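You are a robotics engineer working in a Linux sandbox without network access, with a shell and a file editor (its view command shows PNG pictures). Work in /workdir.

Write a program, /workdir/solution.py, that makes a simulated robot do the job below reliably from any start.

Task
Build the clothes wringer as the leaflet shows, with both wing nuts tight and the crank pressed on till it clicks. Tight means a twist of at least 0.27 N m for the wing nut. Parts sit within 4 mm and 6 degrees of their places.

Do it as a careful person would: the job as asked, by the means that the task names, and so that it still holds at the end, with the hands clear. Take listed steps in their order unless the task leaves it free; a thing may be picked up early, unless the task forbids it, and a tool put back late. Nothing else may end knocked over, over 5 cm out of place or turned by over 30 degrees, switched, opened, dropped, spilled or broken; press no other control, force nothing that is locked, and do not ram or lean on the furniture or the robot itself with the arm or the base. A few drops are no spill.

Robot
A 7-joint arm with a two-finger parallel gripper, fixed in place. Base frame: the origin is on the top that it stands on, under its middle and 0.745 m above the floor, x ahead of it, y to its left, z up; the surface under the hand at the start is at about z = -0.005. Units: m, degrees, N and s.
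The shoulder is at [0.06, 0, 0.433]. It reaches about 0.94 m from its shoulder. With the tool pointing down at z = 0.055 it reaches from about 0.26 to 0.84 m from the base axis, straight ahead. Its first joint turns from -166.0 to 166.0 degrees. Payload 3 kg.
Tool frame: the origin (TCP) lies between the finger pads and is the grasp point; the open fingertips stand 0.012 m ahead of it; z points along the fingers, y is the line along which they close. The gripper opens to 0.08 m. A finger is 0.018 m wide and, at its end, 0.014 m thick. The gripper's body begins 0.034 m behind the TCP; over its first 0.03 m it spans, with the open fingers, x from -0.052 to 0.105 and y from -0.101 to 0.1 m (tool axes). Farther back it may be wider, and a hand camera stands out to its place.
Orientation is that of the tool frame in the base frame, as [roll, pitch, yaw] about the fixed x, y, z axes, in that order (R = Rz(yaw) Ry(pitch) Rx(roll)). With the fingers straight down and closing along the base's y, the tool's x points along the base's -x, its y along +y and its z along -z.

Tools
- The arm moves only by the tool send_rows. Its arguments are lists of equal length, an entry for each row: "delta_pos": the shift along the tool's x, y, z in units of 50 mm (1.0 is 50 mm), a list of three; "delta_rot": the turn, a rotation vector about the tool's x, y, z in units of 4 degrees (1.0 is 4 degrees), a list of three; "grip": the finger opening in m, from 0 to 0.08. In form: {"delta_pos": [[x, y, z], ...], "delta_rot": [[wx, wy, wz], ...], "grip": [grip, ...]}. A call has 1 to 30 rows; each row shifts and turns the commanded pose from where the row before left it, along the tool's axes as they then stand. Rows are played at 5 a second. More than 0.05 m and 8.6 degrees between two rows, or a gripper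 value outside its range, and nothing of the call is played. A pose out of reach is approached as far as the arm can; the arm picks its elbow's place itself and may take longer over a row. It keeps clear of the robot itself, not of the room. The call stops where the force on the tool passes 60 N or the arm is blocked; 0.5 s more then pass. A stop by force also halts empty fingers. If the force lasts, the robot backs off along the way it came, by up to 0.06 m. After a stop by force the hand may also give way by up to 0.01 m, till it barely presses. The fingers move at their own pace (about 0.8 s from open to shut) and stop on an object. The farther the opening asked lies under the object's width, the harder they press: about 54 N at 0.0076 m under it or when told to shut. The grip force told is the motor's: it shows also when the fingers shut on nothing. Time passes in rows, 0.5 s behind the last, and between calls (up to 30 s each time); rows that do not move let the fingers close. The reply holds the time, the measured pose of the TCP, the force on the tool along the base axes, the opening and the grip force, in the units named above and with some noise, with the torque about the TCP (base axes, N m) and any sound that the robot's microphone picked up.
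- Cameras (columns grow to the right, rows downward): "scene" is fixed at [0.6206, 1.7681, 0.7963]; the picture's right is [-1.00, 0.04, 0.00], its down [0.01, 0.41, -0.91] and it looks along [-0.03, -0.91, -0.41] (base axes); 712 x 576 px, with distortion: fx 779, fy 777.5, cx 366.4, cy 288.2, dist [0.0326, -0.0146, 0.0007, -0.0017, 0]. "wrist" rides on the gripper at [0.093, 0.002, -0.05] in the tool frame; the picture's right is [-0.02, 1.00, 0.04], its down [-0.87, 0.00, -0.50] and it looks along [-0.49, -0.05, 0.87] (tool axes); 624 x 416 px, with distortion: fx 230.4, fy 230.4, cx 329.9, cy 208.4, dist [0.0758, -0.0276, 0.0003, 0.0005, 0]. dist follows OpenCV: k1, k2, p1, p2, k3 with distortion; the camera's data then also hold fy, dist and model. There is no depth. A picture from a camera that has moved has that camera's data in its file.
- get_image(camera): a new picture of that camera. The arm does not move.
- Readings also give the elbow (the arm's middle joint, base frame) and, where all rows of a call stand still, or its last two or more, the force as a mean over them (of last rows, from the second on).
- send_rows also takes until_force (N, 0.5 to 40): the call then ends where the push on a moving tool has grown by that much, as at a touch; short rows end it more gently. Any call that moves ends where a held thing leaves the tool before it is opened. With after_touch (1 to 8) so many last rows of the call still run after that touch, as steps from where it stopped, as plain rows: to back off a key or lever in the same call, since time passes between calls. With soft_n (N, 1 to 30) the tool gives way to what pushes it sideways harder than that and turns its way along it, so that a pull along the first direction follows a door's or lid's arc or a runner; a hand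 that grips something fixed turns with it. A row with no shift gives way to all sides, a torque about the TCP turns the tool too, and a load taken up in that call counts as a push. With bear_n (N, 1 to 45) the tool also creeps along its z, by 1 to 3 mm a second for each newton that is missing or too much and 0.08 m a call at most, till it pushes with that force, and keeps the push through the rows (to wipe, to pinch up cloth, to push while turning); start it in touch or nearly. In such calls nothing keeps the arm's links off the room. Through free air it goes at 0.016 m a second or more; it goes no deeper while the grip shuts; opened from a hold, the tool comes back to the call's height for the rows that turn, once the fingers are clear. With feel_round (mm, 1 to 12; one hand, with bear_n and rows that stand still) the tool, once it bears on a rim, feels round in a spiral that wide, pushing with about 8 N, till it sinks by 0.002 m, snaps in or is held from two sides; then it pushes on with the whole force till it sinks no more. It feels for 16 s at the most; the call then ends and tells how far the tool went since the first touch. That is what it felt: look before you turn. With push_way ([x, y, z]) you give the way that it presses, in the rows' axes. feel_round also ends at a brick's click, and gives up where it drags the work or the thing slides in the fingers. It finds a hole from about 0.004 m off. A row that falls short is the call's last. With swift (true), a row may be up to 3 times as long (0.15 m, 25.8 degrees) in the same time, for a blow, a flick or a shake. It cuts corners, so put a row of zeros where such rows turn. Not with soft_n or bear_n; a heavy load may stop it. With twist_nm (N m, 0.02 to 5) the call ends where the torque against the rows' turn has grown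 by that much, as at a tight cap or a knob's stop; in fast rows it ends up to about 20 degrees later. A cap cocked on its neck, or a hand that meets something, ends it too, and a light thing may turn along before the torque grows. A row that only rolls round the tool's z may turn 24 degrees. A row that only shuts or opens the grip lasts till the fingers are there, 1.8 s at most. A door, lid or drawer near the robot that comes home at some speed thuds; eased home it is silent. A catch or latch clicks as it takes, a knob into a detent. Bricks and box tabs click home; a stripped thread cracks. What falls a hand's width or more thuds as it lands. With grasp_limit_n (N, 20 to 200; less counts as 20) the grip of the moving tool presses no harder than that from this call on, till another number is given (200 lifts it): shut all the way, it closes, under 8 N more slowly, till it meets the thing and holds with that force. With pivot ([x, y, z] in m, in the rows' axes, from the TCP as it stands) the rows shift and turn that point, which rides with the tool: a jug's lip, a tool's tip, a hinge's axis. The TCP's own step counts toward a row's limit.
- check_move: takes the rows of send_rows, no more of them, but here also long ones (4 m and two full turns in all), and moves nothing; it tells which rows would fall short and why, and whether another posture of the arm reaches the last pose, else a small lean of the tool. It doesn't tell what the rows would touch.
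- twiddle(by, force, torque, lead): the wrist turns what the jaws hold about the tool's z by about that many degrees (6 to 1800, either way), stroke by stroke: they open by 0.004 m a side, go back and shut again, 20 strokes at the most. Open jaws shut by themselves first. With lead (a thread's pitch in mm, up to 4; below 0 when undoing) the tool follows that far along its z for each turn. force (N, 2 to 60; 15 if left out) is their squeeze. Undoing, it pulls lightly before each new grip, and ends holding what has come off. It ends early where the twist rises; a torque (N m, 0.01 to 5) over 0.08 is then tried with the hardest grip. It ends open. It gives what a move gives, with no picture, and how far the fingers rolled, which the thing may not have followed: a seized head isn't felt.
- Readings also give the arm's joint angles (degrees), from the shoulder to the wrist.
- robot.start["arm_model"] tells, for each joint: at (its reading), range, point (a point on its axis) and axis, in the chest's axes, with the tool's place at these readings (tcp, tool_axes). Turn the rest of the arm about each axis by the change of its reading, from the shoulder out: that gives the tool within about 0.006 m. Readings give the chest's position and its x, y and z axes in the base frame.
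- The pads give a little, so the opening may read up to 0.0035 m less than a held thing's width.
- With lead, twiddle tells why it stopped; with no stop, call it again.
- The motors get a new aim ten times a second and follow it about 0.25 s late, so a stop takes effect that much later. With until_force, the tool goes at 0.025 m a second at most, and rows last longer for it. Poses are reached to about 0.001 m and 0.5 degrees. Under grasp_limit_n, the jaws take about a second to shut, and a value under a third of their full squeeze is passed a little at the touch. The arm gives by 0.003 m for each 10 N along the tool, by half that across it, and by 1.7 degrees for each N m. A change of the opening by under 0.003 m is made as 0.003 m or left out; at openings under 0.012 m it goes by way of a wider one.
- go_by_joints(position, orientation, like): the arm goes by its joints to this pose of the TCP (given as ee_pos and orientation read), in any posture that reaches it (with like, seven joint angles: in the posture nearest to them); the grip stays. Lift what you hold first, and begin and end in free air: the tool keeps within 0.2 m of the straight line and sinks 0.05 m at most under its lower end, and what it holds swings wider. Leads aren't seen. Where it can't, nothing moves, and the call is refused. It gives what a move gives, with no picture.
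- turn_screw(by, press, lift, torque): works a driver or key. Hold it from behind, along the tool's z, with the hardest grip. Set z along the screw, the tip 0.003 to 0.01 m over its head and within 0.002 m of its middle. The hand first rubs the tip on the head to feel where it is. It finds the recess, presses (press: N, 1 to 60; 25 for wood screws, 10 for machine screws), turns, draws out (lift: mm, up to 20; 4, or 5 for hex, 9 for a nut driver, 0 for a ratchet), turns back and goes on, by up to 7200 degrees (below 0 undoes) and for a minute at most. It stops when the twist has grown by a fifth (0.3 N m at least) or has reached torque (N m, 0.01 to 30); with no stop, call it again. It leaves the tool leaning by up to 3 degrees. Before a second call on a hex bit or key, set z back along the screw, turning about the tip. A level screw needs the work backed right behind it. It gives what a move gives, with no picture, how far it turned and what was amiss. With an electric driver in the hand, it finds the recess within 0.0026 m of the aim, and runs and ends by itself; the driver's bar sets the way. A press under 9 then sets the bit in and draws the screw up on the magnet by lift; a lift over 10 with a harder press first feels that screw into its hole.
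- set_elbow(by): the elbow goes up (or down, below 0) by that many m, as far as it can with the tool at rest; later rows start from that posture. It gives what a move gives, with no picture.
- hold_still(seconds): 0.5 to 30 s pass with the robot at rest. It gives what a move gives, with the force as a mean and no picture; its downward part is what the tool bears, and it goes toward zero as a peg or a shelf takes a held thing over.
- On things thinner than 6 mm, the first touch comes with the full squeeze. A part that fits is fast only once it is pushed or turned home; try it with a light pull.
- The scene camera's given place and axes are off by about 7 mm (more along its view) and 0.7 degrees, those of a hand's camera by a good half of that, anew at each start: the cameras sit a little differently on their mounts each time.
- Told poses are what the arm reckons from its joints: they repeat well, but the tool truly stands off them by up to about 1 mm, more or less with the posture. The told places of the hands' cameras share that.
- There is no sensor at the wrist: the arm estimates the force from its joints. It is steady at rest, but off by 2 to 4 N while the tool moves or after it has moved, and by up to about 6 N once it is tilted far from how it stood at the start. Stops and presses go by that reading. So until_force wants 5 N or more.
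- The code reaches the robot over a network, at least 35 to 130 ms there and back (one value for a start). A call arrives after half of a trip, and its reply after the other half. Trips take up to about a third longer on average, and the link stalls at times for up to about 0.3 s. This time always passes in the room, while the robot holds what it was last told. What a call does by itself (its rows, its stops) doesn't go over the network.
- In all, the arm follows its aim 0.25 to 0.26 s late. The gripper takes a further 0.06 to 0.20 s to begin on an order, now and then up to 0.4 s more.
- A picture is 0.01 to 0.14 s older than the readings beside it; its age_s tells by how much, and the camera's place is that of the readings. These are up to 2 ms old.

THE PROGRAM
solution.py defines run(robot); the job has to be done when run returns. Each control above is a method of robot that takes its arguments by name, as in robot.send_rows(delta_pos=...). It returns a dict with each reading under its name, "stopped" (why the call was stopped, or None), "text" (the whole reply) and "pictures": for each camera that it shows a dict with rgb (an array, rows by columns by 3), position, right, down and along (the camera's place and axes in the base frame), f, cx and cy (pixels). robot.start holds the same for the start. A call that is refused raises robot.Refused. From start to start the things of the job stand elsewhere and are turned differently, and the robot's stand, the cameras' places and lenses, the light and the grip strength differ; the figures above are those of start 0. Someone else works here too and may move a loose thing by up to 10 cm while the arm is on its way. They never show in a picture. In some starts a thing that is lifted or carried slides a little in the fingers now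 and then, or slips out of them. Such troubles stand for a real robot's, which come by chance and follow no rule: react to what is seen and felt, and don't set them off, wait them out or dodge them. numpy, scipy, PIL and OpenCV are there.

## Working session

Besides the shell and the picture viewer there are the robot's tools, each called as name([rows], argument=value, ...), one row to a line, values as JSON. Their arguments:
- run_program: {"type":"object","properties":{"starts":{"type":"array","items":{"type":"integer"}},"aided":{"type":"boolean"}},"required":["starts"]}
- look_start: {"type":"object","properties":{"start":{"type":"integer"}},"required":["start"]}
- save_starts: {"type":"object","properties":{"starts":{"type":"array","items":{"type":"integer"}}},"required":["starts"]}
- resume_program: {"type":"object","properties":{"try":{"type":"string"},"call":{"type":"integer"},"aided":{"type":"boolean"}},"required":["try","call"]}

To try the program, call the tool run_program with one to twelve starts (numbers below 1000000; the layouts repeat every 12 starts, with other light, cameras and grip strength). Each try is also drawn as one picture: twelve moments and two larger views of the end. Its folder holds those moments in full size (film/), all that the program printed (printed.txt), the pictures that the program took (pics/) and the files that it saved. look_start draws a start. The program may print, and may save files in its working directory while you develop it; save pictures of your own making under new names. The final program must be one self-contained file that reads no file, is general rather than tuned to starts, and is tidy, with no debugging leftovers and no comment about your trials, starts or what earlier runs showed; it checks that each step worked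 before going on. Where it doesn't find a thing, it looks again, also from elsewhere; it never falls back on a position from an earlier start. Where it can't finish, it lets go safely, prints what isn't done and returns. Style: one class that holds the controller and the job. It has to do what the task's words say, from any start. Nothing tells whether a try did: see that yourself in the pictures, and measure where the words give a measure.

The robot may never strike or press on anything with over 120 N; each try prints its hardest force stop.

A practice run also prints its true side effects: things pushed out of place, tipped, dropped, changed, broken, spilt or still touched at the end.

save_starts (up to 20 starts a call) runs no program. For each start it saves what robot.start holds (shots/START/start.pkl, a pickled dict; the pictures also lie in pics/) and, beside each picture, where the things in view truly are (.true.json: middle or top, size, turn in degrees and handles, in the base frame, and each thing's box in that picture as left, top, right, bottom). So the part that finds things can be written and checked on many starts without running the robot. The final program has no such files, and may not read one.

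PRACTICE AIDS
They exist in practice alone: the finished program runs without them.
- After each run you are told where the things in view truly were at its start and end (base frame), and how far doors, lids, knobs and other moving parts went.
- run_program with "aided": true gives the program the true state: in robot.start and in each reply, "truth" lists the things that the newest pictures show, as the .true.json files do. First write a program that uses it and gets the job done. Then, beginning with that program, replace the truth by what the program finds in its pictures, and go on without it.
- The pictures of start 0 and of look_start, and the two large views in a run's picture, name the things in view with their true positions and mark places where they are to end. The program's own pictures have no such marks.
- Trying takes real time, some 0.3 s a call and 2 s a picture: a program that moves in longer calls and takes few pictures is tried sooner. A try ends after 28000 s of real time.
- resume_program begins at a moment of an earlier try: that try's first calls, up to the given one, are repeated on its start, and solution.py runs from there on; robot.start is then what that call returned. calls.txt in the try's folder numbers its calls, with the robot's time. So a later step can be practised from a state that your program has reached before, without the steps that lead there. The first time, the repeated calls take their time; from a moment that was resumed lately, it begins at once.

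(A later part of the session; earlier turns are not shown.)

```bash
cd /workdir && cat src/g_plan.py
```

```text
    # ------------------------------------------------------------ planning

    def hand(self, T, opening):
        """The palm and both fingers as (solid, pose) pairs."""
        out = shift(EY * opening / 2)
        return [(self.palm, T), (self.finger, T @ out), (self.finger, T @ np.diag([-1, -1, 1, 1]) @ out)]

    def obstacles(self, but=None):
        return self.fixed + self.scenery(but)[1:]

    def strain(self, T):
        """How awkward tool poses are for the arm; infinite where they can't be taken."""
        arm, lean = self.posture(T), np.degrees(np.arccos(np.clip(-T[..., 2, 2], -1, 1)))
        cost = (lean / 60 + 3 * ramp(np.abs(arm.roll), 130, 180) ** 2 + 6 * ramp(arm.bend, 25, -25) ** 2
                + 2 * arm.aside ** 2 + 2 * ramp(arm.spare, 0.04, 0.005) ** 2 + 3 * ramp(arm.spare, 0.39, 0.425))
        return np.where((lean < 72) & (arm.spare > 0.005) & (arm.spare < 0.425) & (arm.bend > -25), cost, np.inf)

    def crowding(self, T, opening, things):
        """How tight the hand stands among things; infinite where it touches them."""
        arm, cost = self.posture(T), 0.0
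        wrist = (self.wrist, shift(arm.wrist) @ swing(EZ, arm.axis))
        pairs = [(wrist, thing) for thing in things] + [((self.body, T), self.keep_out)]
        if any(gap(*pair, FREE_AIR) < FREE_AIR for pair in pairs):
            return np.inf
        for piece, least, ample in zip(self.hand(T, opening), (2.5, 0.4, 0.4), (10, 4, 4)):
            for thing in things:
                room = gap(piece, thing, ample * MM) / MM
                if room < least:
                    return np.inf
                on_floor = piece[0] is self.finger and (thing is self.table or thing is self.board)
                cost += (0.1 if on_floor else 1.2) * ((ample - room) / (ample - least)) ** 2
        return cost

    def housing_room(self, T):
        """How far the wrist's housing keeps from the kit, wherever the arm may swing it round a tool at pose T."""
        arm = self.posture(T)
        swings = np.linspace(-1, 1, 9) * (30 + 70 * ramp(arm.bend, 35, -20))
        middles = np.array([apply(T @ turn(EZ, a) @ inverse(T), arm.housing) for a in swings])
        tall = [self.stand] + [(part.kind.solid, part.T) for part in self.parts if part.seat]
        return min(cdist(s.points, apply(inverse(P), middles)).min() for s, P in tall) - HOUSING_RADIUS

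    def room(self, T):
        """How far the hand and what it holds keep from everything at tool pose T, up to the width of free air."""
        moving = self.hand(T, max(self.grip, self.opening))
        moving += [(self.held.kind.solid, T @ self.hold)] if self.held else []
        things = self.obstacles(self.held) + [self.keep_out]
        return min(gap(piece, thing, FREE_AIR) for thing in things for piece in moving)

    def way_out(self, T):
        """The nearest pose in free air that the tool reaches from T in a straight line, or None."""
        least = min(self.room(T) - 0.5 * MM, 2 * MM)
        ahead, front = self.frame[:3, 0], -self.frame[:3, 1]
        for way in (unit(backward(T) + outward(T)), backward(T), -T[:3, 2], unit(front + EZ / 3), unit(ahead + EZ / 3),
                    unit(EZ / 3 - front)):
            for length in np.arange(0, 0.17, 0.005):
                room = self.room(P := shift(way * length) @ T)
                if room < least:
                    break
                over = (raised(P, up) for up in np.arange(0.015, 0.21 - P[2, 3], 0.015))
                if room >= FREE_AIR and all(self.room(Q) > 6 * MM for Q in over):
                    return P
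        return None

    def route(self, start, end):
        """Poses that lead from one pose in free air to another: up as far as needed, across, and down."""
        ends = [[T] + [raised(T, z - T[2, 3]) for z in HEIGHTS if z > T[2, 3] + 0.01] for T in (start, end)]
        lowest = self.floors[1] + min(0.1, norm((end - start)[:2, 3]))
        ways = sorted(([a, b] for a in ends[0] for b in ends[1] if min(a[2, 3], b[2, 3]) > lowest),
                      key=lambda way: way[0][2, 3] + way[1][2, 3])
        for by_front in (False, True):
            for way in ways:
                if by_front:
                    heading = np.mean([self.lean_and_heading(T)[1] for T in way])
                    front = shift(np.r_[self.spot(170, -140, 0)[:2, 3], max(T[2, 3] for T in way)])
                    way.insert(1, front @ turn(EZ, heading) @ turn(EY, 180))
                poses = [T for a, b in zip(way, way[1:]) for T in self.between(a, b, 0.02, 10)]
                arm = self.posture(np.array(poses))
                if arm.spare.min() > 0.002 and arm.bend.min() > min(0, arm.bend[0] - 5, arm.bend[-1] - 5) and all(
                        self.room(T) > FREE_AIR - MM for first in (2, 0, 3, 1) for T in poses[first::4]):
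                    return way
        return None

    def get_free(self):
        """The nearest pose in free air; where no straight line leads to one, the tool first feels its way upward."""
        heights = np.arange(self.tool[2, 3] + 0.03, self.frame[2, 3] + 0.27, 0.03).tolist()
        while (free := self.way_out(self.aim)) is None and heights:
            log("NO WAY OUT")  # DEV
            if self.feel(raised(self.tool, heights.pop(0) - self.tool[2, 3]), 10) > 0.01:
                break
        return self.aim if free is None else free

    def unfold(self):
        """Swings the shoulder back, high over the work, once the elbow has gone over it and nears its stops."""
        free = self.get_free()
        self.move(free, raised(free, 0.4 - free[2, 3]), rest=1)
        roll = self.posture(self.tool).roll + self.roll_middle
        like = [float(a) for a in (np.degrees(np.arctan2(self.tool[1, 3], self.tool[0, 3])), 10, 0, 120, 0, 50, roll)]
        with suppress(self.robot.Refused):
            self.note(self.robot.go_by_joints(position=self.reply["ee_pos"], orientation=self.reply["orientation"],
                                              like=like))
        log("UNFOLD", like, self.joints, self.reply["text"][:300])  # DEV
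        self.aim = self.tool

    def travel(self, goal):
        """Goes to a tool pose, over and around things and feeling its way in; tells whether the tool arrived."""
        if self.joints[1] < 0 and abs(self.joints[2]) > 90:
            self.unfold()
        start, end = self.get_free(), self.way_out(goal)
        way = None if end is None else self.route(start, end)
        log("travel", apply(inverse(self.frame), goal[:3, 3]) / MM, way and [int(T[2, 3] / MM) for T in way], end is None)  # DEV
        if way is None:
            return False
        way = [start] + way + [end]
        way = [b for a, b in zip([self.aim] + way, way) if not np.allclose(a, b)] or [end]
        return self.move(*way, rest=1) and (np.allclose(end, goal) or self.feel(goal, 10) < 3 * MM)

    def seat_goals(self, seat):
        """Where a part may be let go for a seat: in it, or a little above, from where it slides home."""
        return [Record(T=about(raised(T, drop * MM)[:3, 3], turn(self.frame[:3, 0], tilt)) @ raised(T, drop * MM),
                       seat=seat, drop=drop * MM, tilt=tilt, cost=drop / 6 + tilt / 8)
                for T in lookalikes(seat.kind, seat.T) for drop in seat.drops for tilt in seat.tilts]

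    def berths(self, part, things):
        """Poses in which a part can rest on free places of the board."""
        kind, s = part.kind, part.kind.solid
        points = np.array([self.spot(x, y, BOARD_TOP)[:3, 3]
                           for x in range(-340, 380, 20) for y in range(-180, 60, 20)])
        room = np.min([distance(other, apply(inverse(P), points + EZ * 5 * MM)) for other, P in things[2:]], axis=0)
        beside = distance(self.stand[0], apply(inverse(self.frame), points))
        costs = (4 * ramp(room, 0.08, 0) ** 2 + 2 * ramp(beside, 0.13, 0.05)
                 + np.linalg.norm(points - part.T[:3, 3], axis=1) + 6 * np.abs(np.linalg.norm(points, axis=1) - 0.6))
        rests = [(T, period) for down, period in kind.rests[:3]
                 if (size := np.ptp(apply(T := resting(s, down), s.corners), axis=0)).min() > 0.2 * size[2]]
        chosen, found = [], []
        for k in np.argsort(costs):
            if len(chosen) < 3 + 3 * kind.large and all(norm(points[k] - points[other]) > 0.07 for other in chosen):
                chosen.append(k)
                poses = [shift(points[k]) @ turn(EZ, a) @ T for T, period in rests for a in range(0, period, 30)]
                found += [(costs[k] + 3 * (T[2, 2] < 0.9), T) for T in poses
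                          if all(gap((s, T), thing, 0.01) >= 0.01 for thing in things[2:])]
        if kind.name == "shelf":
            found += [(0.0, T) for T in (self.spot(*SHELF_REST) @ at_mm(x, 0, 0) for x in (0, 20, -20))
                      if all(gap((s, T), thing, 0.005) >= 0.005 for thing in things[4:])]
        return found

    def berth_goals(self, kind, T, cost):
        """Where a part may be let go to rest at T: there, or tipped so little that it settles there."""
        s, goals = kind.solid, []
        if kind.large:
            tilts = [(EX, 62)] + [(EY, 72), (EY, 80)] * (kind.name == "pan") if len(kind.rests) > 1 else []
        else:
            axes = [EY] if kind.tube else [EY, EX]
            tilts = [(axis, tilt) for tilt in ((8,) if s.half[2] > 0.02 else (9, 18)) for axis in axes]
        for P in lookalikes(kind, T):
            goals += [Record(T=raised(P, up * MM), rest=T, seat=None, drop=up * MM, cost=cost + up) for up in (0, 3)]
            for tipped in [P @ turn(axis, side * tilt) for axis, tilt in tilts for side in SIDES if T[2, 2] > 0.99]:
                corner = s.corners[apply(tipped, s.corners)[:, 2].argmin()]
                goals.append(Record(T=shift(apply(P, corner) - apply(tipped, corner)) @ tipped, rest=T, seat=None,
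                                    drop=0.0, cost=cost + min(turn_between(P, tipped) / 8, 3)))
        return goals

    def appraise(self, grasp, option, things):
        """What the tightness of taking or letting go a part by a grasp adds to the cost; notes the best opening."""
        T = option.T @ (grasp.H if hasattr(option, "seat") else grasp.G)
        alike = [P for P in self.shunned if norm((T - P)[:3, 3]) < 0.03 and abs(T[:3, 1] @ P[:3, 1]) > 0.95]
        same = sum(norm((T - P)[:3, 3]) < 0.01 and turn_between(T, P) < 18 for P in alike)
        shut = self.crowding(T, grasp.width, things) + len(alike) + (0, 4, np.inf)[min(2, same)]
        if shut == np.inf:
            return shut
        near = 10 * ramp(self.housing_room(T), 15 * MM, -5 * MM)
        if hasattr(option, "seat"):
            return near + (shut + self.crowding(T, grasp.width + LET_GO, things)) / 2
        cost, option.opening = min((extra + self.crowding(T, grasp.width + more, things), grasp.width + more)
                                   for more, extra in ((12 * MM, 0), (6 * MM, 0.5)))
        return near + shut + cost

    def plan(self, part, goals, things, berths=()):
        """The first move on the cheapest way to bring a part to one of the goals, if need be by way of berths.

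        Places and grasps are the nodes of a graph; its edges are checked for room only once they lie on the best path.
        """
        kind, grasps = part.kind, part.kind.grasps
        if self.held:
            grasps = [Record(G=inverse(self.hold), H=inverse(self.hold), width=self.opening, cost=0, fits=True)]
        takes = [[Record(T=P, cost=5) for P in lookalikes(kind, T)] for T in [part.T] + [T for _, T in berths]] + [[]]
        puts = [[]] + [self.berth_goals(kind, T, cost) for cost, T in berths] + [goals]
        end, edges = len(puts) - 1, {}
        for place in range(end + 1):
            for options, way in ((takes[place], 1), (puts[place], -1)):
                holds = np.array([grasp.G if way > 0 else grasp.H for grasp in grasps])
                tools = np.array([option.T for option in options]).reshape(-1, 1, 4, 4) @ holds
                lowest = (tools[..., 2, :3] @ self.palm.corners.T).min(-1) + tools[..., 2, 3]
                costs = np.where(lowest > self.floors[int(0 < place < end)] + 2 * MM, self.strain(tools), np.inf)
                suited = [grasp.fits or not (place == end and goals[0].seat) for grasp in grasps]
                for k, g in np.argwhere((costs < np.inf) & suited):
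                    cost = costs[k, g] + options[k].cost + (grasps[g].cost if way > 0 else 0.1)
                    edges.setdefault((place, end + 1 + g)[::way], []).append([cost, False, options[k]])
        if self.held:
            edges[0, end + 1] = [[1, True, Record(T=None, opening=None)]]
        weights = np.zeros((end + 1 + len(grasps),) * 2)
        for edge, options in edges.items():
            options.sort(key=lambda option: option[0])
            weights[edge] = options[0][0]
        weights = csr_matrix(weights)
        while True:
            costs, before = dijkstra(weights, indices=0, return_predecessors=True)
            if costs[end] == np.inf:
                return None
            nodes = [end]
            while nodes[0]:
                nodes.insert(0, before[nodes[0]])
            path = list(zip(nodes, nodes[1:]))
            edge = next((edge for edge in path[:1] + path[:0:-1] if not edges[edge][0][1]), None)
            if edge is None:
                take, put = (edges[edge][0][2] for edge in path[:2])
                return Record(part=part, cost=costs[end], grasp=grasps[nodes[1] - end - 1], T=take.T,
                              moves=len(path) // 2,  # DEV
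                              opening=take.opening, goal=put)
            cost, _, option = edges[edge][0]
            option = Record(**vars(option))
            edges[edge][0] = [cost + self.appraise(grasps[max(edge) - end - 1], option, things), True, option]
            edges[edge].sort(key=lambda option: option[0])
            weights[edge] = edges[edge][0][0]

    def plan_step(self, seat):
        """The best next move for a seat, with any of the loose parts of its kind that have been seen."""
        goals, plans = self.seat_goals(seat), []
        for roundabout in (False, True):
            for part in self.loose(seat.kind):
                things = self.obstacles(part)
                plans.append(self.plan(part, goals, things, self.berths(part, things) if roundabout else ()))
            best = min(filter(None, plans), key=lambda plan: plan.cost, default=None)
            if best and best.cost < 20:
                break
        return best

    def plan_aside(self, part, *away_from):
        """The best move that brings a part to another, free place, and well away from the given things."""
        things = self.obstacles(part)
        goals = [goal for cost, T in self.berths(part, things) if part is self.held or norm((T - part.T)[:2, 3]) > 0.05
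                 if all(gap((part.kind.solid, T), thing, 0.055) >= 0.055 for thing in away_from)
                 for goal in self.berth_goals(part.kind, T, cost)]
        if part is self.held and part.kind.large:
            goals.append(Record(T=part.T, rest=part.T, seat=None, drop=0.0, cost=0.0))
        return self.plan(part, goals, things) if goals else None

    def plan_pinch(self, part):
        """A move that gets a small part out of a spot or a lie in which none of its grasps has room.

        If it can be, the part is tipped toward the nearest of its rests; a washer on its edge so that it falls flat.
        """
        if part.kind.large:
            return None
        s, things, best = part.kind.solid, self.obstacles(part), None
        now, rest = -part.T[2, :3], nearest_rest(part.kind, part.T) @ part.T[:3, :3]
        downs = [(0, rest), (1, unit(rest + now)), (8, now)]
        if part.kind.name == "washer" and abs(part.T[2, 2]) < 0.2:
            downs = [(0, unit(0.32 * EZ + now))]
        places = np.unique([apply(T, s.middle)[:2].round(4) for _, T in self.berths(part, things)], axis=0)
        rests = [(cost, shift(np.r_[place, self.floors[1]]) @ turn(EZ, a) @ resting(s, down))
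                 for place in places if norm(place - part.T[:2, 3]) > 0.03
                 for a in range(0, 360, 45) for cost, down in downs]
        goals = [Record(T=raised(T, up * MM), rest=T, seat=None, drop=up * MM, cost=cost + up / 3)
                 for cost, T in rests for up in (0, 4, 8)]
        poses = np.array([goal.T for goal in goals]).reshape(-1, 4, 4)
        for grasp in pinches(s, part.T):
            take, cost = Record(T=part.T), grasp.cost + self.strain(part.T @ grasp.G)
            bound = best.cost if best else np.inf
            if cost < bound and (cost := cost + self.appraise(grasp, take, things)) < bound:
                costs = cost + self.strain(poses @ grasp.G) + [goal.cost for goal in goals]
                best = next((Record(part=part, cost=costs[k], grasp=grasp, goal=goals[k], **vars(take))
                             for k in np.argsort(costs)
                             if costs[k] < bound and self.appraise(grasp, goals[k], things) < 3), best)
        return best

    def plan_clearing(self, part):
        """A move that takes away a loose neighbour of a part, the nearest that can be taken."""
        hemmed = (part.kind.solid, part.T)
        near = [(gap(hemmed, (other.kind.solid, other.T), 0.05), k)
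                for k, other in enumerate(self.parts) if other is not part and not other.seat and other.T is not None]
        plans = (self.plan_aside(self.parts[k], hemmed) for room, k in sorted(near) if room < 0.05)
        return next(filter(None, plans), None)

    def within_reach(self, kind, T, things):
        """Whether any grasp of a part at pose T has room among the things."""
        return any(self.strain(P @ grasp.G) < 6 and self.appraise(grasp, Record(T=P), things) < np.inf
                   for P in lookalikes(kind, T) for grasp in kind.grasps)

    def plan_drag(self, part):
        """Where the shut fingertips can bear on a part that can't be grasped, and a way to draw it that frees it."""
        def clear(way):
            return all(gap((s, shift(way * u + EZ * 3 * MM) @ part.T), thing, MM) > gap((s, part.T), thing, MM) - 2 * MM
                       for u in (0.3, 0.6, 1) for thing in things)

        def drawback(way):
            off_frame = min(norm(middle + way - self.frame[:3, 3]), 0.25)
            return abs(norm(middle + way) - 0.6) - off_frame - self.within_reach(part.kind, shift(way) @ part.T, things)

        def possible(T):
            return self.strain(T) < np.inf and self.crowding(T, 0, things) < np.inf

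        s, things = part.kind.solid, self.obstacles(part)
        points, middle = apply(part.T, s.points), apply(part.T, s.middle)
        headings = [pose(self.frame[:3, :3], 0) @ turn(EZ, a) for a in range(0, 360, 30)]
        ways = sorted(filter(clear, (T[:3, 0] * length for length in (0.06, 0.03) for T in headings)), key=drawback)
        highest = np.where(cdist(points[:, :2], points[:, :2]) < 0.02, points[:, 2], -np.inf).max(1)
        tops = points[points[:, 2] > highest - 4 * MM]
        spots = np.array([tops[near].mean(0) for near in cdist(tops[::len(tops) // 40 + 1], tops) < 0.018])
        spots += np.clip((tops.mean(0) - spots) * [1, 1, 0], -5 * MM, 5 * MM)
        leans = [T @ turn(EY, 180 + lean) for T in headings for lean in (0, 20, -20, 40, -40, 62, -62)]
        leans += [turn(unit(cross(middle, EZ)), 20) @ T @ turn(EY, 180) for T in headings]
        tips = [T @ at_mm(*np.sign(T[2, :2].round(1)) * [8.7, 14.5], -12) for T in leans]
        tools = np.array([shift(spot) @ T for spot in spots for T in tips])
        costs = self.strain(tools) + 4 * np.linalg.norm(tools[:, :2, 3] - middle[:2], axis=1) / s.radius
        costs += 3 * sum(np.linalg.norm(tools[:, :3, 3] - T[:3, 3], axis=1) < 0.015 for T in self.shunned)
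        best = list(islice(filter(possible, tools[np.argsort(costs)]), 100))
        return next(((T, way) for way in ways[:6] for T in best
                     if all(possible(shift(way * u) @ T) for u in (1, 0.3, 0.6))), None)

    def plan_next(self, seat):
        """The next move toward filling a seat, or None."""
        others = (way(part) for way in (self.plan_aside, self.plan_pinch, self.plan_clearing)
                  for part in self.loose(seat.kind))
        return self.plan_step(seat) or next(filter(None, others), None)

    def seats(self):
        """The leaflet's steps: each part's place, how far above it the part meets its guides, and how to let go."""
        def seat(name, T, entry, drops=(0,), tilts=(0,)):
            return Record(kind=self.kinds[name], T=T, entry=entry * self.scale * MM, drops=drops, tilts=tilts,
                          done=False, missed=False)

        axle, along = SILL_TOP + 12.6 + SHAFT_RADIUS, turn(EY, 90)
        block, washer = SILL_TOP + 61.6, POST_TOP + BAR_THICK
        ends, studs = [(s * POST_X, 0) for s in SIDES], [(s * POST_X, -s * STUD_Y) for s in SIDES]
        return ([seat("pan", self.spot(0, 0, 10.2), 5.5)]
                + [seat("fork", self.spot(*xy, SILL_TOP), POST_TOP - SILL_TOP, range(0, 40, 3)) for xy in ends]
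                + [seat("drive roller", self.spot(0, 0, axle) @ along, block - axle + SHAFT_RADIUS),
                   seat("top roller", self.spot(0, 0, axle + 2 * ROLLER_RADIUS) @ along, 10)]
                + [seat("block", self.spot(*xy, block), POST_TOP - block, range(0, 30, 2)) for xy in ends]
                + [seat("spring", self.spot(*xy, block + 14.3), 9.5, (0, 1.5, 3)) for xy in ends]
                + [seat("bar", self.spot(0, 0, POST_TOP), STUD_TOP - POST_TOP)]
                + [seat("washer", self.spot(*xy, washer), STUD_TOP - washer, (1, 3, 5, 7)) for xy in studs]
                + [seat("nut", self.spot(*xy, STUD_TOP - 7.2), 7.2) for xy in studs]
                + [seat("shelf", self.spot(0, PIN_Y, PIN_FOOT), PIN_TOP - PIN_FOOT, (21,), range(14, 30, 2))]
                + [seat("guide", self.spot(s * PIN_X, PIN_Y, PIN_FOOT + 8.4), PIN_TOP - PIN_FOOT - 8.4, (0, 2, 4, 6))
                   for s in SIDES]
                + [seat("crank", self.spot(DRIVE_END - 17, 0, axle) @ along, 19)])
```

```bash
cd /workdir && sed -n 120,357p src/f_see.py; sed -n 1,45p src/h_act.py; grep -n -A14 "^def resting\|^def nearest_rest" src/*.py
```

```text
    def likely_places(self, kind, views, others, count):
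        """The places where the pictures agree most on something of the kind's colour that isn't known yet.

        Beyond the board the table may end and the floor show, so the best places on the board are always among them.
        """
        x, y = np.meshgrid(np.arange(-600, 620, 4.0), np.arange(-258, 260, 4.0))
        best = np.zeros(x.shape)
        for z in (8, 24) if kind.large else (0, 9, 17):
            points = apply(self.site, np.stack([x, y, 0 * x + z], -1) * MM)
            votes, weights = np.zeros(x.shape), np.full(x.shape, 0.15)
            for view in views:
                pixels = project(view, points)
                nearness = np.minimum(0.22 / np.linalg.norm(points - view.T[:3, 3], axis=2), 1)
                weight = in_sight(view, pixels) * nearness ** 3
                unknown = 1 - sample(self.explained(kind, view, others).astype(np.uint8), pixels)
                votes += weight * unknown * sample(colour_map(view, kind.colour.split()[0]), pixels) / 255
                weights += weight * (0.3 + 0.7 * unknown)
            open_table = ((y < 112) | (x > 170)) & (np.linalg.norm(points[..., :2], axis=2) > 0.21)
            near, wide = (ndimage.gaussian_filter((votes / weights) ** 2 * open_table, kind.solid.radius / MM / k,
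                                                  mode="constant") for k in (12, 5))
            best = np.maximum(best, (near - 0.8 * wide) * (1 - 0.6 * ramp(x, 520, 580)))
        on_board, chosen = (np.abs(x) < BOARD_X[1]) & (y > BOARD_Y[0]) & (y < BOARD_Y[1]), set()
        peaks = best * (best == ndimage.maximum_filter(best, 5))
        for scores in (peaks, peaks * on_board):
            cells = map(tuple, np.argwhere(scores > max(0.01, 0.15 * scores.max())))
            chosen.update(sorted(cells, key=lambda cell: -best[cell])[:count])
        return [points[cell] for cell in sorted(chosen)]

    def merit(self, kind, T, views, others):
        """How well the edges and the colour in the pictures bear out a part of this kind at pose T.

        A washer that is seen edge on looks like any line, so such pictures don't count.
        """
        s, inside, around = kind.solid, [], []
        views = [view for view in views if kind.name != "washer" or abs(unit((view.T - T)[:3, 3]) @ T[:3, 2]) > 0.25]
        if not views:
            self.terms = ()  # DEV
            return 0.0
        for view in views:
            colour = colour_map(view, kind.colour) * ~self.explained(kind, view, others)
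            inside.append(colour[silhouette(view, s, T) & view.free])
            around.append(colour[silhouette(view, s, T, 7) & ~silhouette(view, s, T, 3) & view.free])
        fill, spill = (sum(c.sum(dtype=float) for c in cs) / 255 / (sum(map(len, cs)) + 1) for cs in (inside, around))
        self.terms = (round(support(s, T, views, others + self.ground), 2), round(float(fill), 2), round(float(spill), 2))  # DEV
        edges = support(s, T, views, others + self.ground)
        return edges * min(1, (0.7 if kind.large else 0.3) + 2.5 * fill) + 0.25 * (fill - spill)

    def settle(self, kind, T, views, others):
        """Lays a part that is seen nearly flat on the table, the board or a batten exactly so, if that fits as well.

        It may fit a good deal worse if the part would otherwise be sunk into what it lies on.
        """
        def height(P, *things):
            return min(distance(thing[0], apply(inverse(self.site) @ P, s.points)).min() for thing in things)

        s, down = kind.solid, nearest_rest(kind, T)
        sunk = ramp(height(T, self.table, self.board), -1.5 * MM, -4 * MM)
        best = support(s, T, views, others) - 0.05 - 0.15 * sunk, T
        flat = about(apply(T, s.middle), swing(down, -EZ)) @ T
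        for floor, under in zip(self.floors, (self.table, self.board, self.rests)):
            laid = shift(EZ * (floor - apply(flat, s.corners)[:, 2].min())) @ flat
            if abs(laid[2, 3] - flat[2, 3]) < 7 * MM and angle(down, -EZ) < 25:
                laid = refine(s, laid, views, (2, 1.3, 0.9, 0.6), others, LEVEL)
                if height(laid, self.board, self.rests) > -1.5 * MM and height(laid, under) < 1.5 * MM:
                    best = max(best, (support(s, laid, views, others), laid), key=lambda found: found[0])
        return best[1]

    def plausible(self, kind, T, others):
        """Whether a loose part can be at pose T: on something, in nothing, and about as it would come to rest."""
        s, middle = kind.solid, apply(T, kind.solid.middle)
        inside = any(distance(other, apply(inverse(P), middle)[None])[0] < 0 for other, P in others + [self.rests])
        nearest = min(gap((s, T), thing, 0.01) for thing in self.fixed[:4] + others)
        afloat = abs(nearest) > (7 if kind.large else 4.5) * MM
        lean = 40 if not kind.large else 33 if len(kind.rests) == 1 else 55
        return not inside and not afloat and angle(nearest_rest(kind, T), -EZ) < lean

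    def fit_at(self, kind, place, views, others):
        """The merit and pose of the best fit of a loose part near a place."""
        def worth(T):
            """A large part's outline is much the same either way up, so what its top adds counts extra."""
            return support(s, T, views, hiding) * (1 + 0.08 * T[2, 2] * kind.large) + self.plausible(kind, T, others)

        s, hiding = kind.solid, others + self.ground
        views, inward = (views_of(place + step * s.radius * self.site[:3, 1], s.radius, views) for step in (0, 0.5))
        views = views if len(views) > 1 else inward
        if len(views) < 2:
            return 0.0, None
        reach = max(0.009, s.radius * (0.8 if kind.name == "crank" else 0.45))
        floors = self.floors[0] + np.arange(7) * 4.7 * MM
        rough = [T for _, T in rough_poses(kind, place, views[:4], others, reach, floors)]
        fits = [polish(s, rough[:6], views, hiding, worth)]
        if not kind.large:
            fits = [self.settle(kind, T, views, hiding) for T in fits + rough[:3]]
        return max(((self.merit(kind, T, views, others), T) for T in fits if self.plausible(kind, T, others)),
                   key=lambda found: found[0], default=(0.0, None))

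    def enough(self, kind):
        """The merit from which on a part counts as found; it is less after each hunt for it over the whole table."""
        return (0.55 if kind.large else 0.43) - 0.07 * min(kind.hunts, 2)

    def search(self, kind, views):
        """Finds the missing parts of a kind anywhere on the table; places that have misled before count less."""
        def doubt(T):
            middle = apply(T, kind.solid.middle)
            return 0.15 * sum(other is kind and norm(middle - place) < 8 * MM for other, place in self.mirages)

        others = self.scenery()
        count = (3 if kind.large else 5 if kind.colour in ("red", "yellow") else 9) * (2 if kind.hunts else 1)
        found = [self.fit_at(kind, place, views, others) for place in self.likely_places(kind, views, others, count)]
        found = sorted(((merit - doubt(T), T) for merit, T in found if merit > 0.3), key=lambda f: -f[0])
        self.found = list(found)  # DEV
        for part in self.parts:
            if part.kind is kind and part.T is None and found and found[0][0] > self.enough(kind):
                part.T = found[0][1]
                middle = apply(part.T, kind.solid.middle)
                found = [f for f in found if norm(apply(f[1], kind.solid.middle) - middle) > 13 * MM]

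    def look_round(self, place, height, count=4):
        """Pictures of a place from several sides, from that height over it or from as near there as the arm can."""
        def lowest(heading):
            options = (self.stance(x, y - front, z + height + up, heading)
                       for up in range(0, 200, 25) for front in (0, 0.6 * up + 30))
            return next((T for T in options if self.strain(T) < 8 and self.room(T) >= FREE_AIR), None)

        over = np.r_[unit(place[:2]) * np.clip(norm(place[:2]), 0.42, 0.8), place[2]]
        x, y, z = apply(inverse(self.site), over) / MM
        stances = [T for T in map(lowest, (190, 270, 350, 90, 230, 310)) if T is not None][:count]
        now = self.lean_and_heading(self.aim)[1]
        stances.sort(key=lambda T: self.lean_and_heading(T)[1])
        if stances and now > np.mean([self.lean_and_heading(T)[1] for T in stances]):
            stances.reverse()
        return [self.picture() for T in stances if self.travel(T)]

    def look_into_frame(self, place):
        """Pictures from the front, if a place lies over the frame's foot."""
        x, y, _ = apply(inverse(self.frame), place)
        return self.look_from(FRONT) if abs(x) < 0.12 and -0.09 < y < 0.02 else []

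    def lose(self, part, surely=True):
        """Notes that a part is not where it was thought to be."""
        log("LOST", part.kind.name)  # DEV
        part.near = apply(part.T, part.kind.solid.middle)
        part.T, part.seat, part.felt, part.confirmed = None, None, False, False
        if surely:
            self.mirages.append((part.kind, part.near))
        else:
            self.doubted.append(part.near)

    def lose_fallen(self, part):
        """Notes that a part has left the hand anyhow and may lie on any of its sides."""
        part.kind.rests, part.kind.fallen = part.kind.falls, True
        part.T, part.near, part.confirmed = None, self.tool[:3, 3], False

    def review(self, views, but=None):
        """Checks the loose parts that the pictures should show plainly, but for those once doubted in vain."""
        for part in self.parts:
            if part is not but and not part.seat and part.T is not None:
                s, others = part.kind.solid, self.scenery(part)
                middle = apply(part.T, s.middle)
                points = apply(part.T, s.points[::3])
                plain = [view for view in views_of(middle, s.radius, views, 3)
                         if norm(view.T[:3, 3] - middle) < 0.2 + 3 * s.radius
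                         and np.mean(in_sight(view, project(view, points))
                                     & unblocked(view, points, others + self.ground)) > 0.7]
                if plain:  # DEV
                    log("  review", part.kind.name, len(plain), round(self.merit(part.kind, part.T, plain, others), 2))  # DEV
                if (plain and all(norm(middle - place) > 3 * MM for place in self.doubted)
                        and self.merit(part.kind, part.T, plain, others) < SEEN
                        and self.refit(part, part.T, plain)[0] < SEEN):
                    self.lose(part, surely=False)

    def refit(self, part, T, views):
        """The merit and pose of a part that should lie within a few millimetres of T."""
        kind, others = part.kind, self.scenery(part)
        slack = (np.eye(3), (3, 3, 2, 4, 4, 6))
        freely = refine(kind.solid, T, views, (4, 3, 2, 1.3, 0.9, 0.6), others + self.ground, slack)
        fits = [unspun(kind, self.settle(kind, P, views, others + self.ground), T) for P in (freely, T)]
        return max(((self.merit(kind, P, views, others), P) for P in fits), key=lambda f: f[0])

    def confirm(self, part, T, views):
        """Notes how a part lies that should be at T, by close pictures of it; tells whether they show it."""
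        kind, others = part.kind, self.scenery(part)
        score, found = self.refit(part, T, views)
        log("inspect", kind.name, round(score, 2), self.terms, "moved", (found - T)[:3, 3] / MM, round(turn_between(T, found), 1), true_error(self, kind, found))  # DEV
        if score < 0.7:
            wider = self.fit_at(kind, apply(T, kind.solid.middle), views, others)
            if wider[0] > (0.85 * score if part.felt else score + 0.08):
                log("wider", round(wider[0], 2))  # DEV
                score, found = wider
        show(self, views, kind, found)  # DEV
        least = SEEN if part.felt or part.confirmed else self.enough(kind)
        if score < least or support(kind.solid, found, views[-1:], others + self.ground) < SEEN / 2:
            self.lose(part)
            return False
        part.T, part.confirmed = found, True
        return True

    def examine(self, part):
        """Makes sure how a loose part lies, by close looks from several sides."""
        self.grip, middle = 0.08, apply(part.T, part.kind.solid.middle)
        views = self.look_round(middle, 150 if part.kind.large else 80, 3) + self.look_into_frame(middle)
        log("EXAMINE", part.kind.name, len(views))  # DEV
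        if len(views) > 1:
            self.confirm(part, part.T, views)

    def hunt(self, kind=None):
        """Looks for lost parts round where they last were.

        Given the kind that is needed next, it also looks all over the table: while none of that kind is known, and
        once for any other missing part, which the hand might otherwise run into.
        """
        def seek(views):
            self.review(views)
            for other in self.kinds.values():
                if any(p.kind is other and p.T is None for p in self.parts):
                    self.search(other, views)
                    log("SEEK", other.name, len(views), [(round(f[0], 2), apply(inverse(self.site), f[1][:3, 3]) / MM) for f in self.found[:3]])  # DEV

        for part in self.parts:
            if part.T is None and part.near is not None:
                self.grip = 0.08
                place, part.near, part.sought = np.r_[part.near[:2], self.floors[1]], None, False
                seek(self.look_round(place, 200 if part.kind.large else 125) + self.look_into_frame(place))
        missing = [part for part in self.parts if kind and part.T is None
                   and (not part.sought or part.kind is kind and not self.loose(kind))]
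        for part in missing:
            part.sought = True
        for name in {part.kind.name for part in missing}:
            self.kinds[name].hunts += 1
        if missing:
            self.grip = 0.08
            aside = 35 * turn(EZ, 130 * sum(other.hunts for other in self.kinds.values()))[:2, 0]
            seek(self.look_from([(x + aside[0], y + aside[1], *rest) for x, y, *rest in SURVEY]))

    def loose(self, kind):
        """The parts of a kind that have been seen and are not fitted yet."""
        return [part for part in self.parts if part.kind is kind and not part.seat and part.T is not None]

    # ------------------------------------------------------------ taking and setting down

    def inspect(self, plan):
        """Looks at a part from close by on the way to its grasp; tells whether the plan still holds."""
        part, s = plan.part, plan.part.kind.solid
        at = plan.T @ plan.grasp.G
        top = apply(part.T, s.corners)[:, 2].max()
        hover = backed(at, top - at[2, 3] + 32 * MM)
        upright = pose(swing(at[:3, 2], -EZ)[:3, :3] @ at[:3, :3], np.r_[at[:2, 3], top + 55 * MM])
        first = [raised(T, up * MM) @ at_mm(-back, 0, 0) for up in (0, 30, 70, 110) for back in (60, 30)
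                 for T in (upright, raised(hover, 20 * MM))]
        self.grip = min(plan.opening, 0.08)
        first = next((T for T in first if self.strain(T) < 9 and self.room(T) >= FREE_AIR), raised(hover, 0.05))
        views = [self.picture() for T in (first, hover) if self.travel(T)]
        arrived = norm((self.tool - hover)[:3, 3]) < 6 * MM and turn_between(self.tool, hover) < 3
        self.review(views, part)
        seen = views and self.confirm(part, plan.T, views)
        if not (arrived and seen):
            self.shunned.append(at)
            return False
        still = norm((part.T - plan.T)[:3, 3]) < 6 * MM and turn_between(part.T, plan.T) < 10
        plan.T = part.T
        at, things = plan.T @ plan.grasp.G, self.obstacles(part)
        return (still and not any(other.T is None and other.near is not None for other in self.parts)
                and min(gap(piece, thing, MM) for piece in self.hand(at, self.grip) for thing in things) > -MM)

    def onto_batten(self, part):
        """How far aside to grasp a washer that overhangs its batten, so that the first pad pushes it on and not off."""
        points = apply(self.site, self.rests[0].points) - part.T[:3, 3]
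        under, across = points[np.linalg.norm(points, axis=1) < 0.03], self.site[:3, 0]
        perched = len(under) and part.T[2, 3] > self.floors[2] - 2 * MM and abs(part.T[2, 2]) > 0.9
        if part.kind.name != "washer" or not perched:
            return np.eye(4)
        return shift(across * np.clip(under.mean(0) @ across, -2.5 * MM, 2.5 * MM))

    def take(self, plan):
        """Grasps a part from over it and lifts it; tells whether it is in the hand."""
        part, grasp, start = plan.part, plan.grasp, self.tool
        part.confirmed = False
        at, gentle = self.onto_batten(part) @ plan.T @ grasp.G, part.kind.name in ("pan", "washer") or not grasp.firm
        self.steer(backed(at, self.tool[2, 3] - at[2, 3] - 12 * MM), step=0.008, rest=0)
        for height in (14, 3) if outward(at).any() else (3,):
            self.feel(backed(at, height * MM), 9)
        left = self.feel(at, 9)
src/d_find.py:64:def resting(s, down):
src/d_find.py-65-    """The pose of a solid that lies over the origin with the given direction down."""
src/d_find.py-66-    T = swing(down, -EZ)
src/d_find.py-67-    return shift(-np.r_[apply(T, s.middle)[:2], apply(T, s.corners)[:, 2].min()]) @ T
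src/d_find.py-68-
src/d_find.py-69-
src/d_find.py-70-def rough_poses(kind, place, views, others, reach, floors):
src/d_find.py-71-    """Scored poses, best first, of a part that rests near a place on one of the floors (heights)."""
src/d_find.py-72-    s, found = kind.solid, []
src/d_find.py-73-    step = 4 * MM if kind.large else 2 * MM
src/d_find.py-74-    shifts = grid(reach, step, floors)
src/d_find.py-75-    leaning = [(unit([0, 1, -1]), 360)] if kind.large and len(kind.rests) > 1 else []
src/d_find.py-76-    for down, period in kind.rests + leaning:
src/d_find.py-77-        lying = resting(s, down)
src/d_find.py-78-        for heading in range(0, period, 5 if kind.large else 12):
--
src/d_find.py:84:def nearest_rest(kind, T):
src/d_find.py-85-    """The direction that would point down if the part lay in the rest that is nearest to its pose."""
src/d_find.py-86-    downs = [down for down, _ in kind.rests]
src/d_find.py-87-    if kind.tube or "roller" in kind.name:
src/d_find.py-88-        downs = [unit(-T[2, :3] * (np.abs(down) if down[2] else 1 - EZ)) for down in downs]
src/d_find.py-89-    return T[:3, :3] @ max(downs + [down * [-1, -1, 1] for down in downs], key=lambda down: -T[2, :3] @ down)
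src/d_find.py-90-
src/d_find.py-91-
src/d_find.py-92-def sight_frame(view):
src/d_find.py-93-    """The rough pose of the frame, the green thing on the table, in one view; None if it doesn't show."""
src/d_find.py-94-    s = solid(*frame_shape(), step=5)
src/d_find.py-95-    r, g, b = np.moveaxis(np.log(cv2.GaussianBlur(view.rgb.astype(np.float32), (0, 0), 1) + 8), 2, 0)
src/d_find.py-96-    eye, places = view.T[:3, 3], []
src/d_find.py-97-    for green, blue in ((0.3, -0.08), (0.3, 0.08), (0.18, 0.0), (0.4, 0.25)):
src/d_find.py-98-        _, _, stats, centres = cv2.connectedComponentsWithStats(((g - r > green) & (b - g < blue)).astype(np.uint8))
```

```bash
cd /workdir && ls dev | head -80; nproc; ls runs | cut -d_ -f1 | uniq -c | tail -30; grep -l "tilt 1[0-9][0-9]" runs/*/log.txt | xargs grep -c "inspect bar.*tilt 1[0-9][0-9]" | grep -v ":0"
```

```text
L.py
base.py
cal.py
cal007.pkl
cams0.pkl
cams9.pkl
confA.pkl
confB.pkl
d_bar.py
d_frame.py
d_hand.py
d_mat.py
d_pad.py
d_parts.py
d_ped.py
devlib.py
dims.py
e1.py
e2.py
e3.py
e4.py
ed.py
ev.sh
ev2.sh
final_run.py
fit0_0.pkl
fit0_1.pkl
fit0_10.pkl
fit0_11.pkl
fit0_3.pkl
fit0_4.pkl
fit0_5.pkl
fit0_6.pkl
fit0_7.pkl
fit0_8.pkl
fit0_9.pkl
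fit1_0.pkl
fit1_1.pkl
fit1_10.pkl
fit1_11.pkl
fit1_3.pkl
fit1_4.pkl
fit1_5.pkl
fit1_6.pkl
fit1_7.pkl
fit1_8.pkl
fit1_9.pkl
fp.py
fr.pkl
ld.py
lg.sh
ln.sh
mont.py
nu.py
ov.sh
par.sh
probe_s.pkl
resume.txt
rough.pkl
run_drop.py
run_main.py
run_survey.py
run_toss.py
run_x.py
sl.py
t.py
t_cal.py
t_cal2.py
t_conf.py
t_dr.py
t_dr2.py
t_find.py
t_find0.py
t_fol.py
t_hold.py
t_hs.py
t_im.py
t_loop.py
t_mock.py
t_pan.py
2
      1 036
      1 037
      1 038
      1 039
      1 040
      1 041
     12 042
      1 043
     12 044
     12 045
     12 047
     12 048
     12 049
     12 050
     12 051
     12 052
      1 053
      1 054
      1 055
     12 056
      1 057
      1 058
      1 059
      1 060
     12 061
      1 062
     12 063
     12 064
     12 065
      1 x
runs/052_start311/log.txt:6
runs/055_start311/log.txt:4
runs/065_start415/log.txt:14
runs/065_start423/log.txt:6
```

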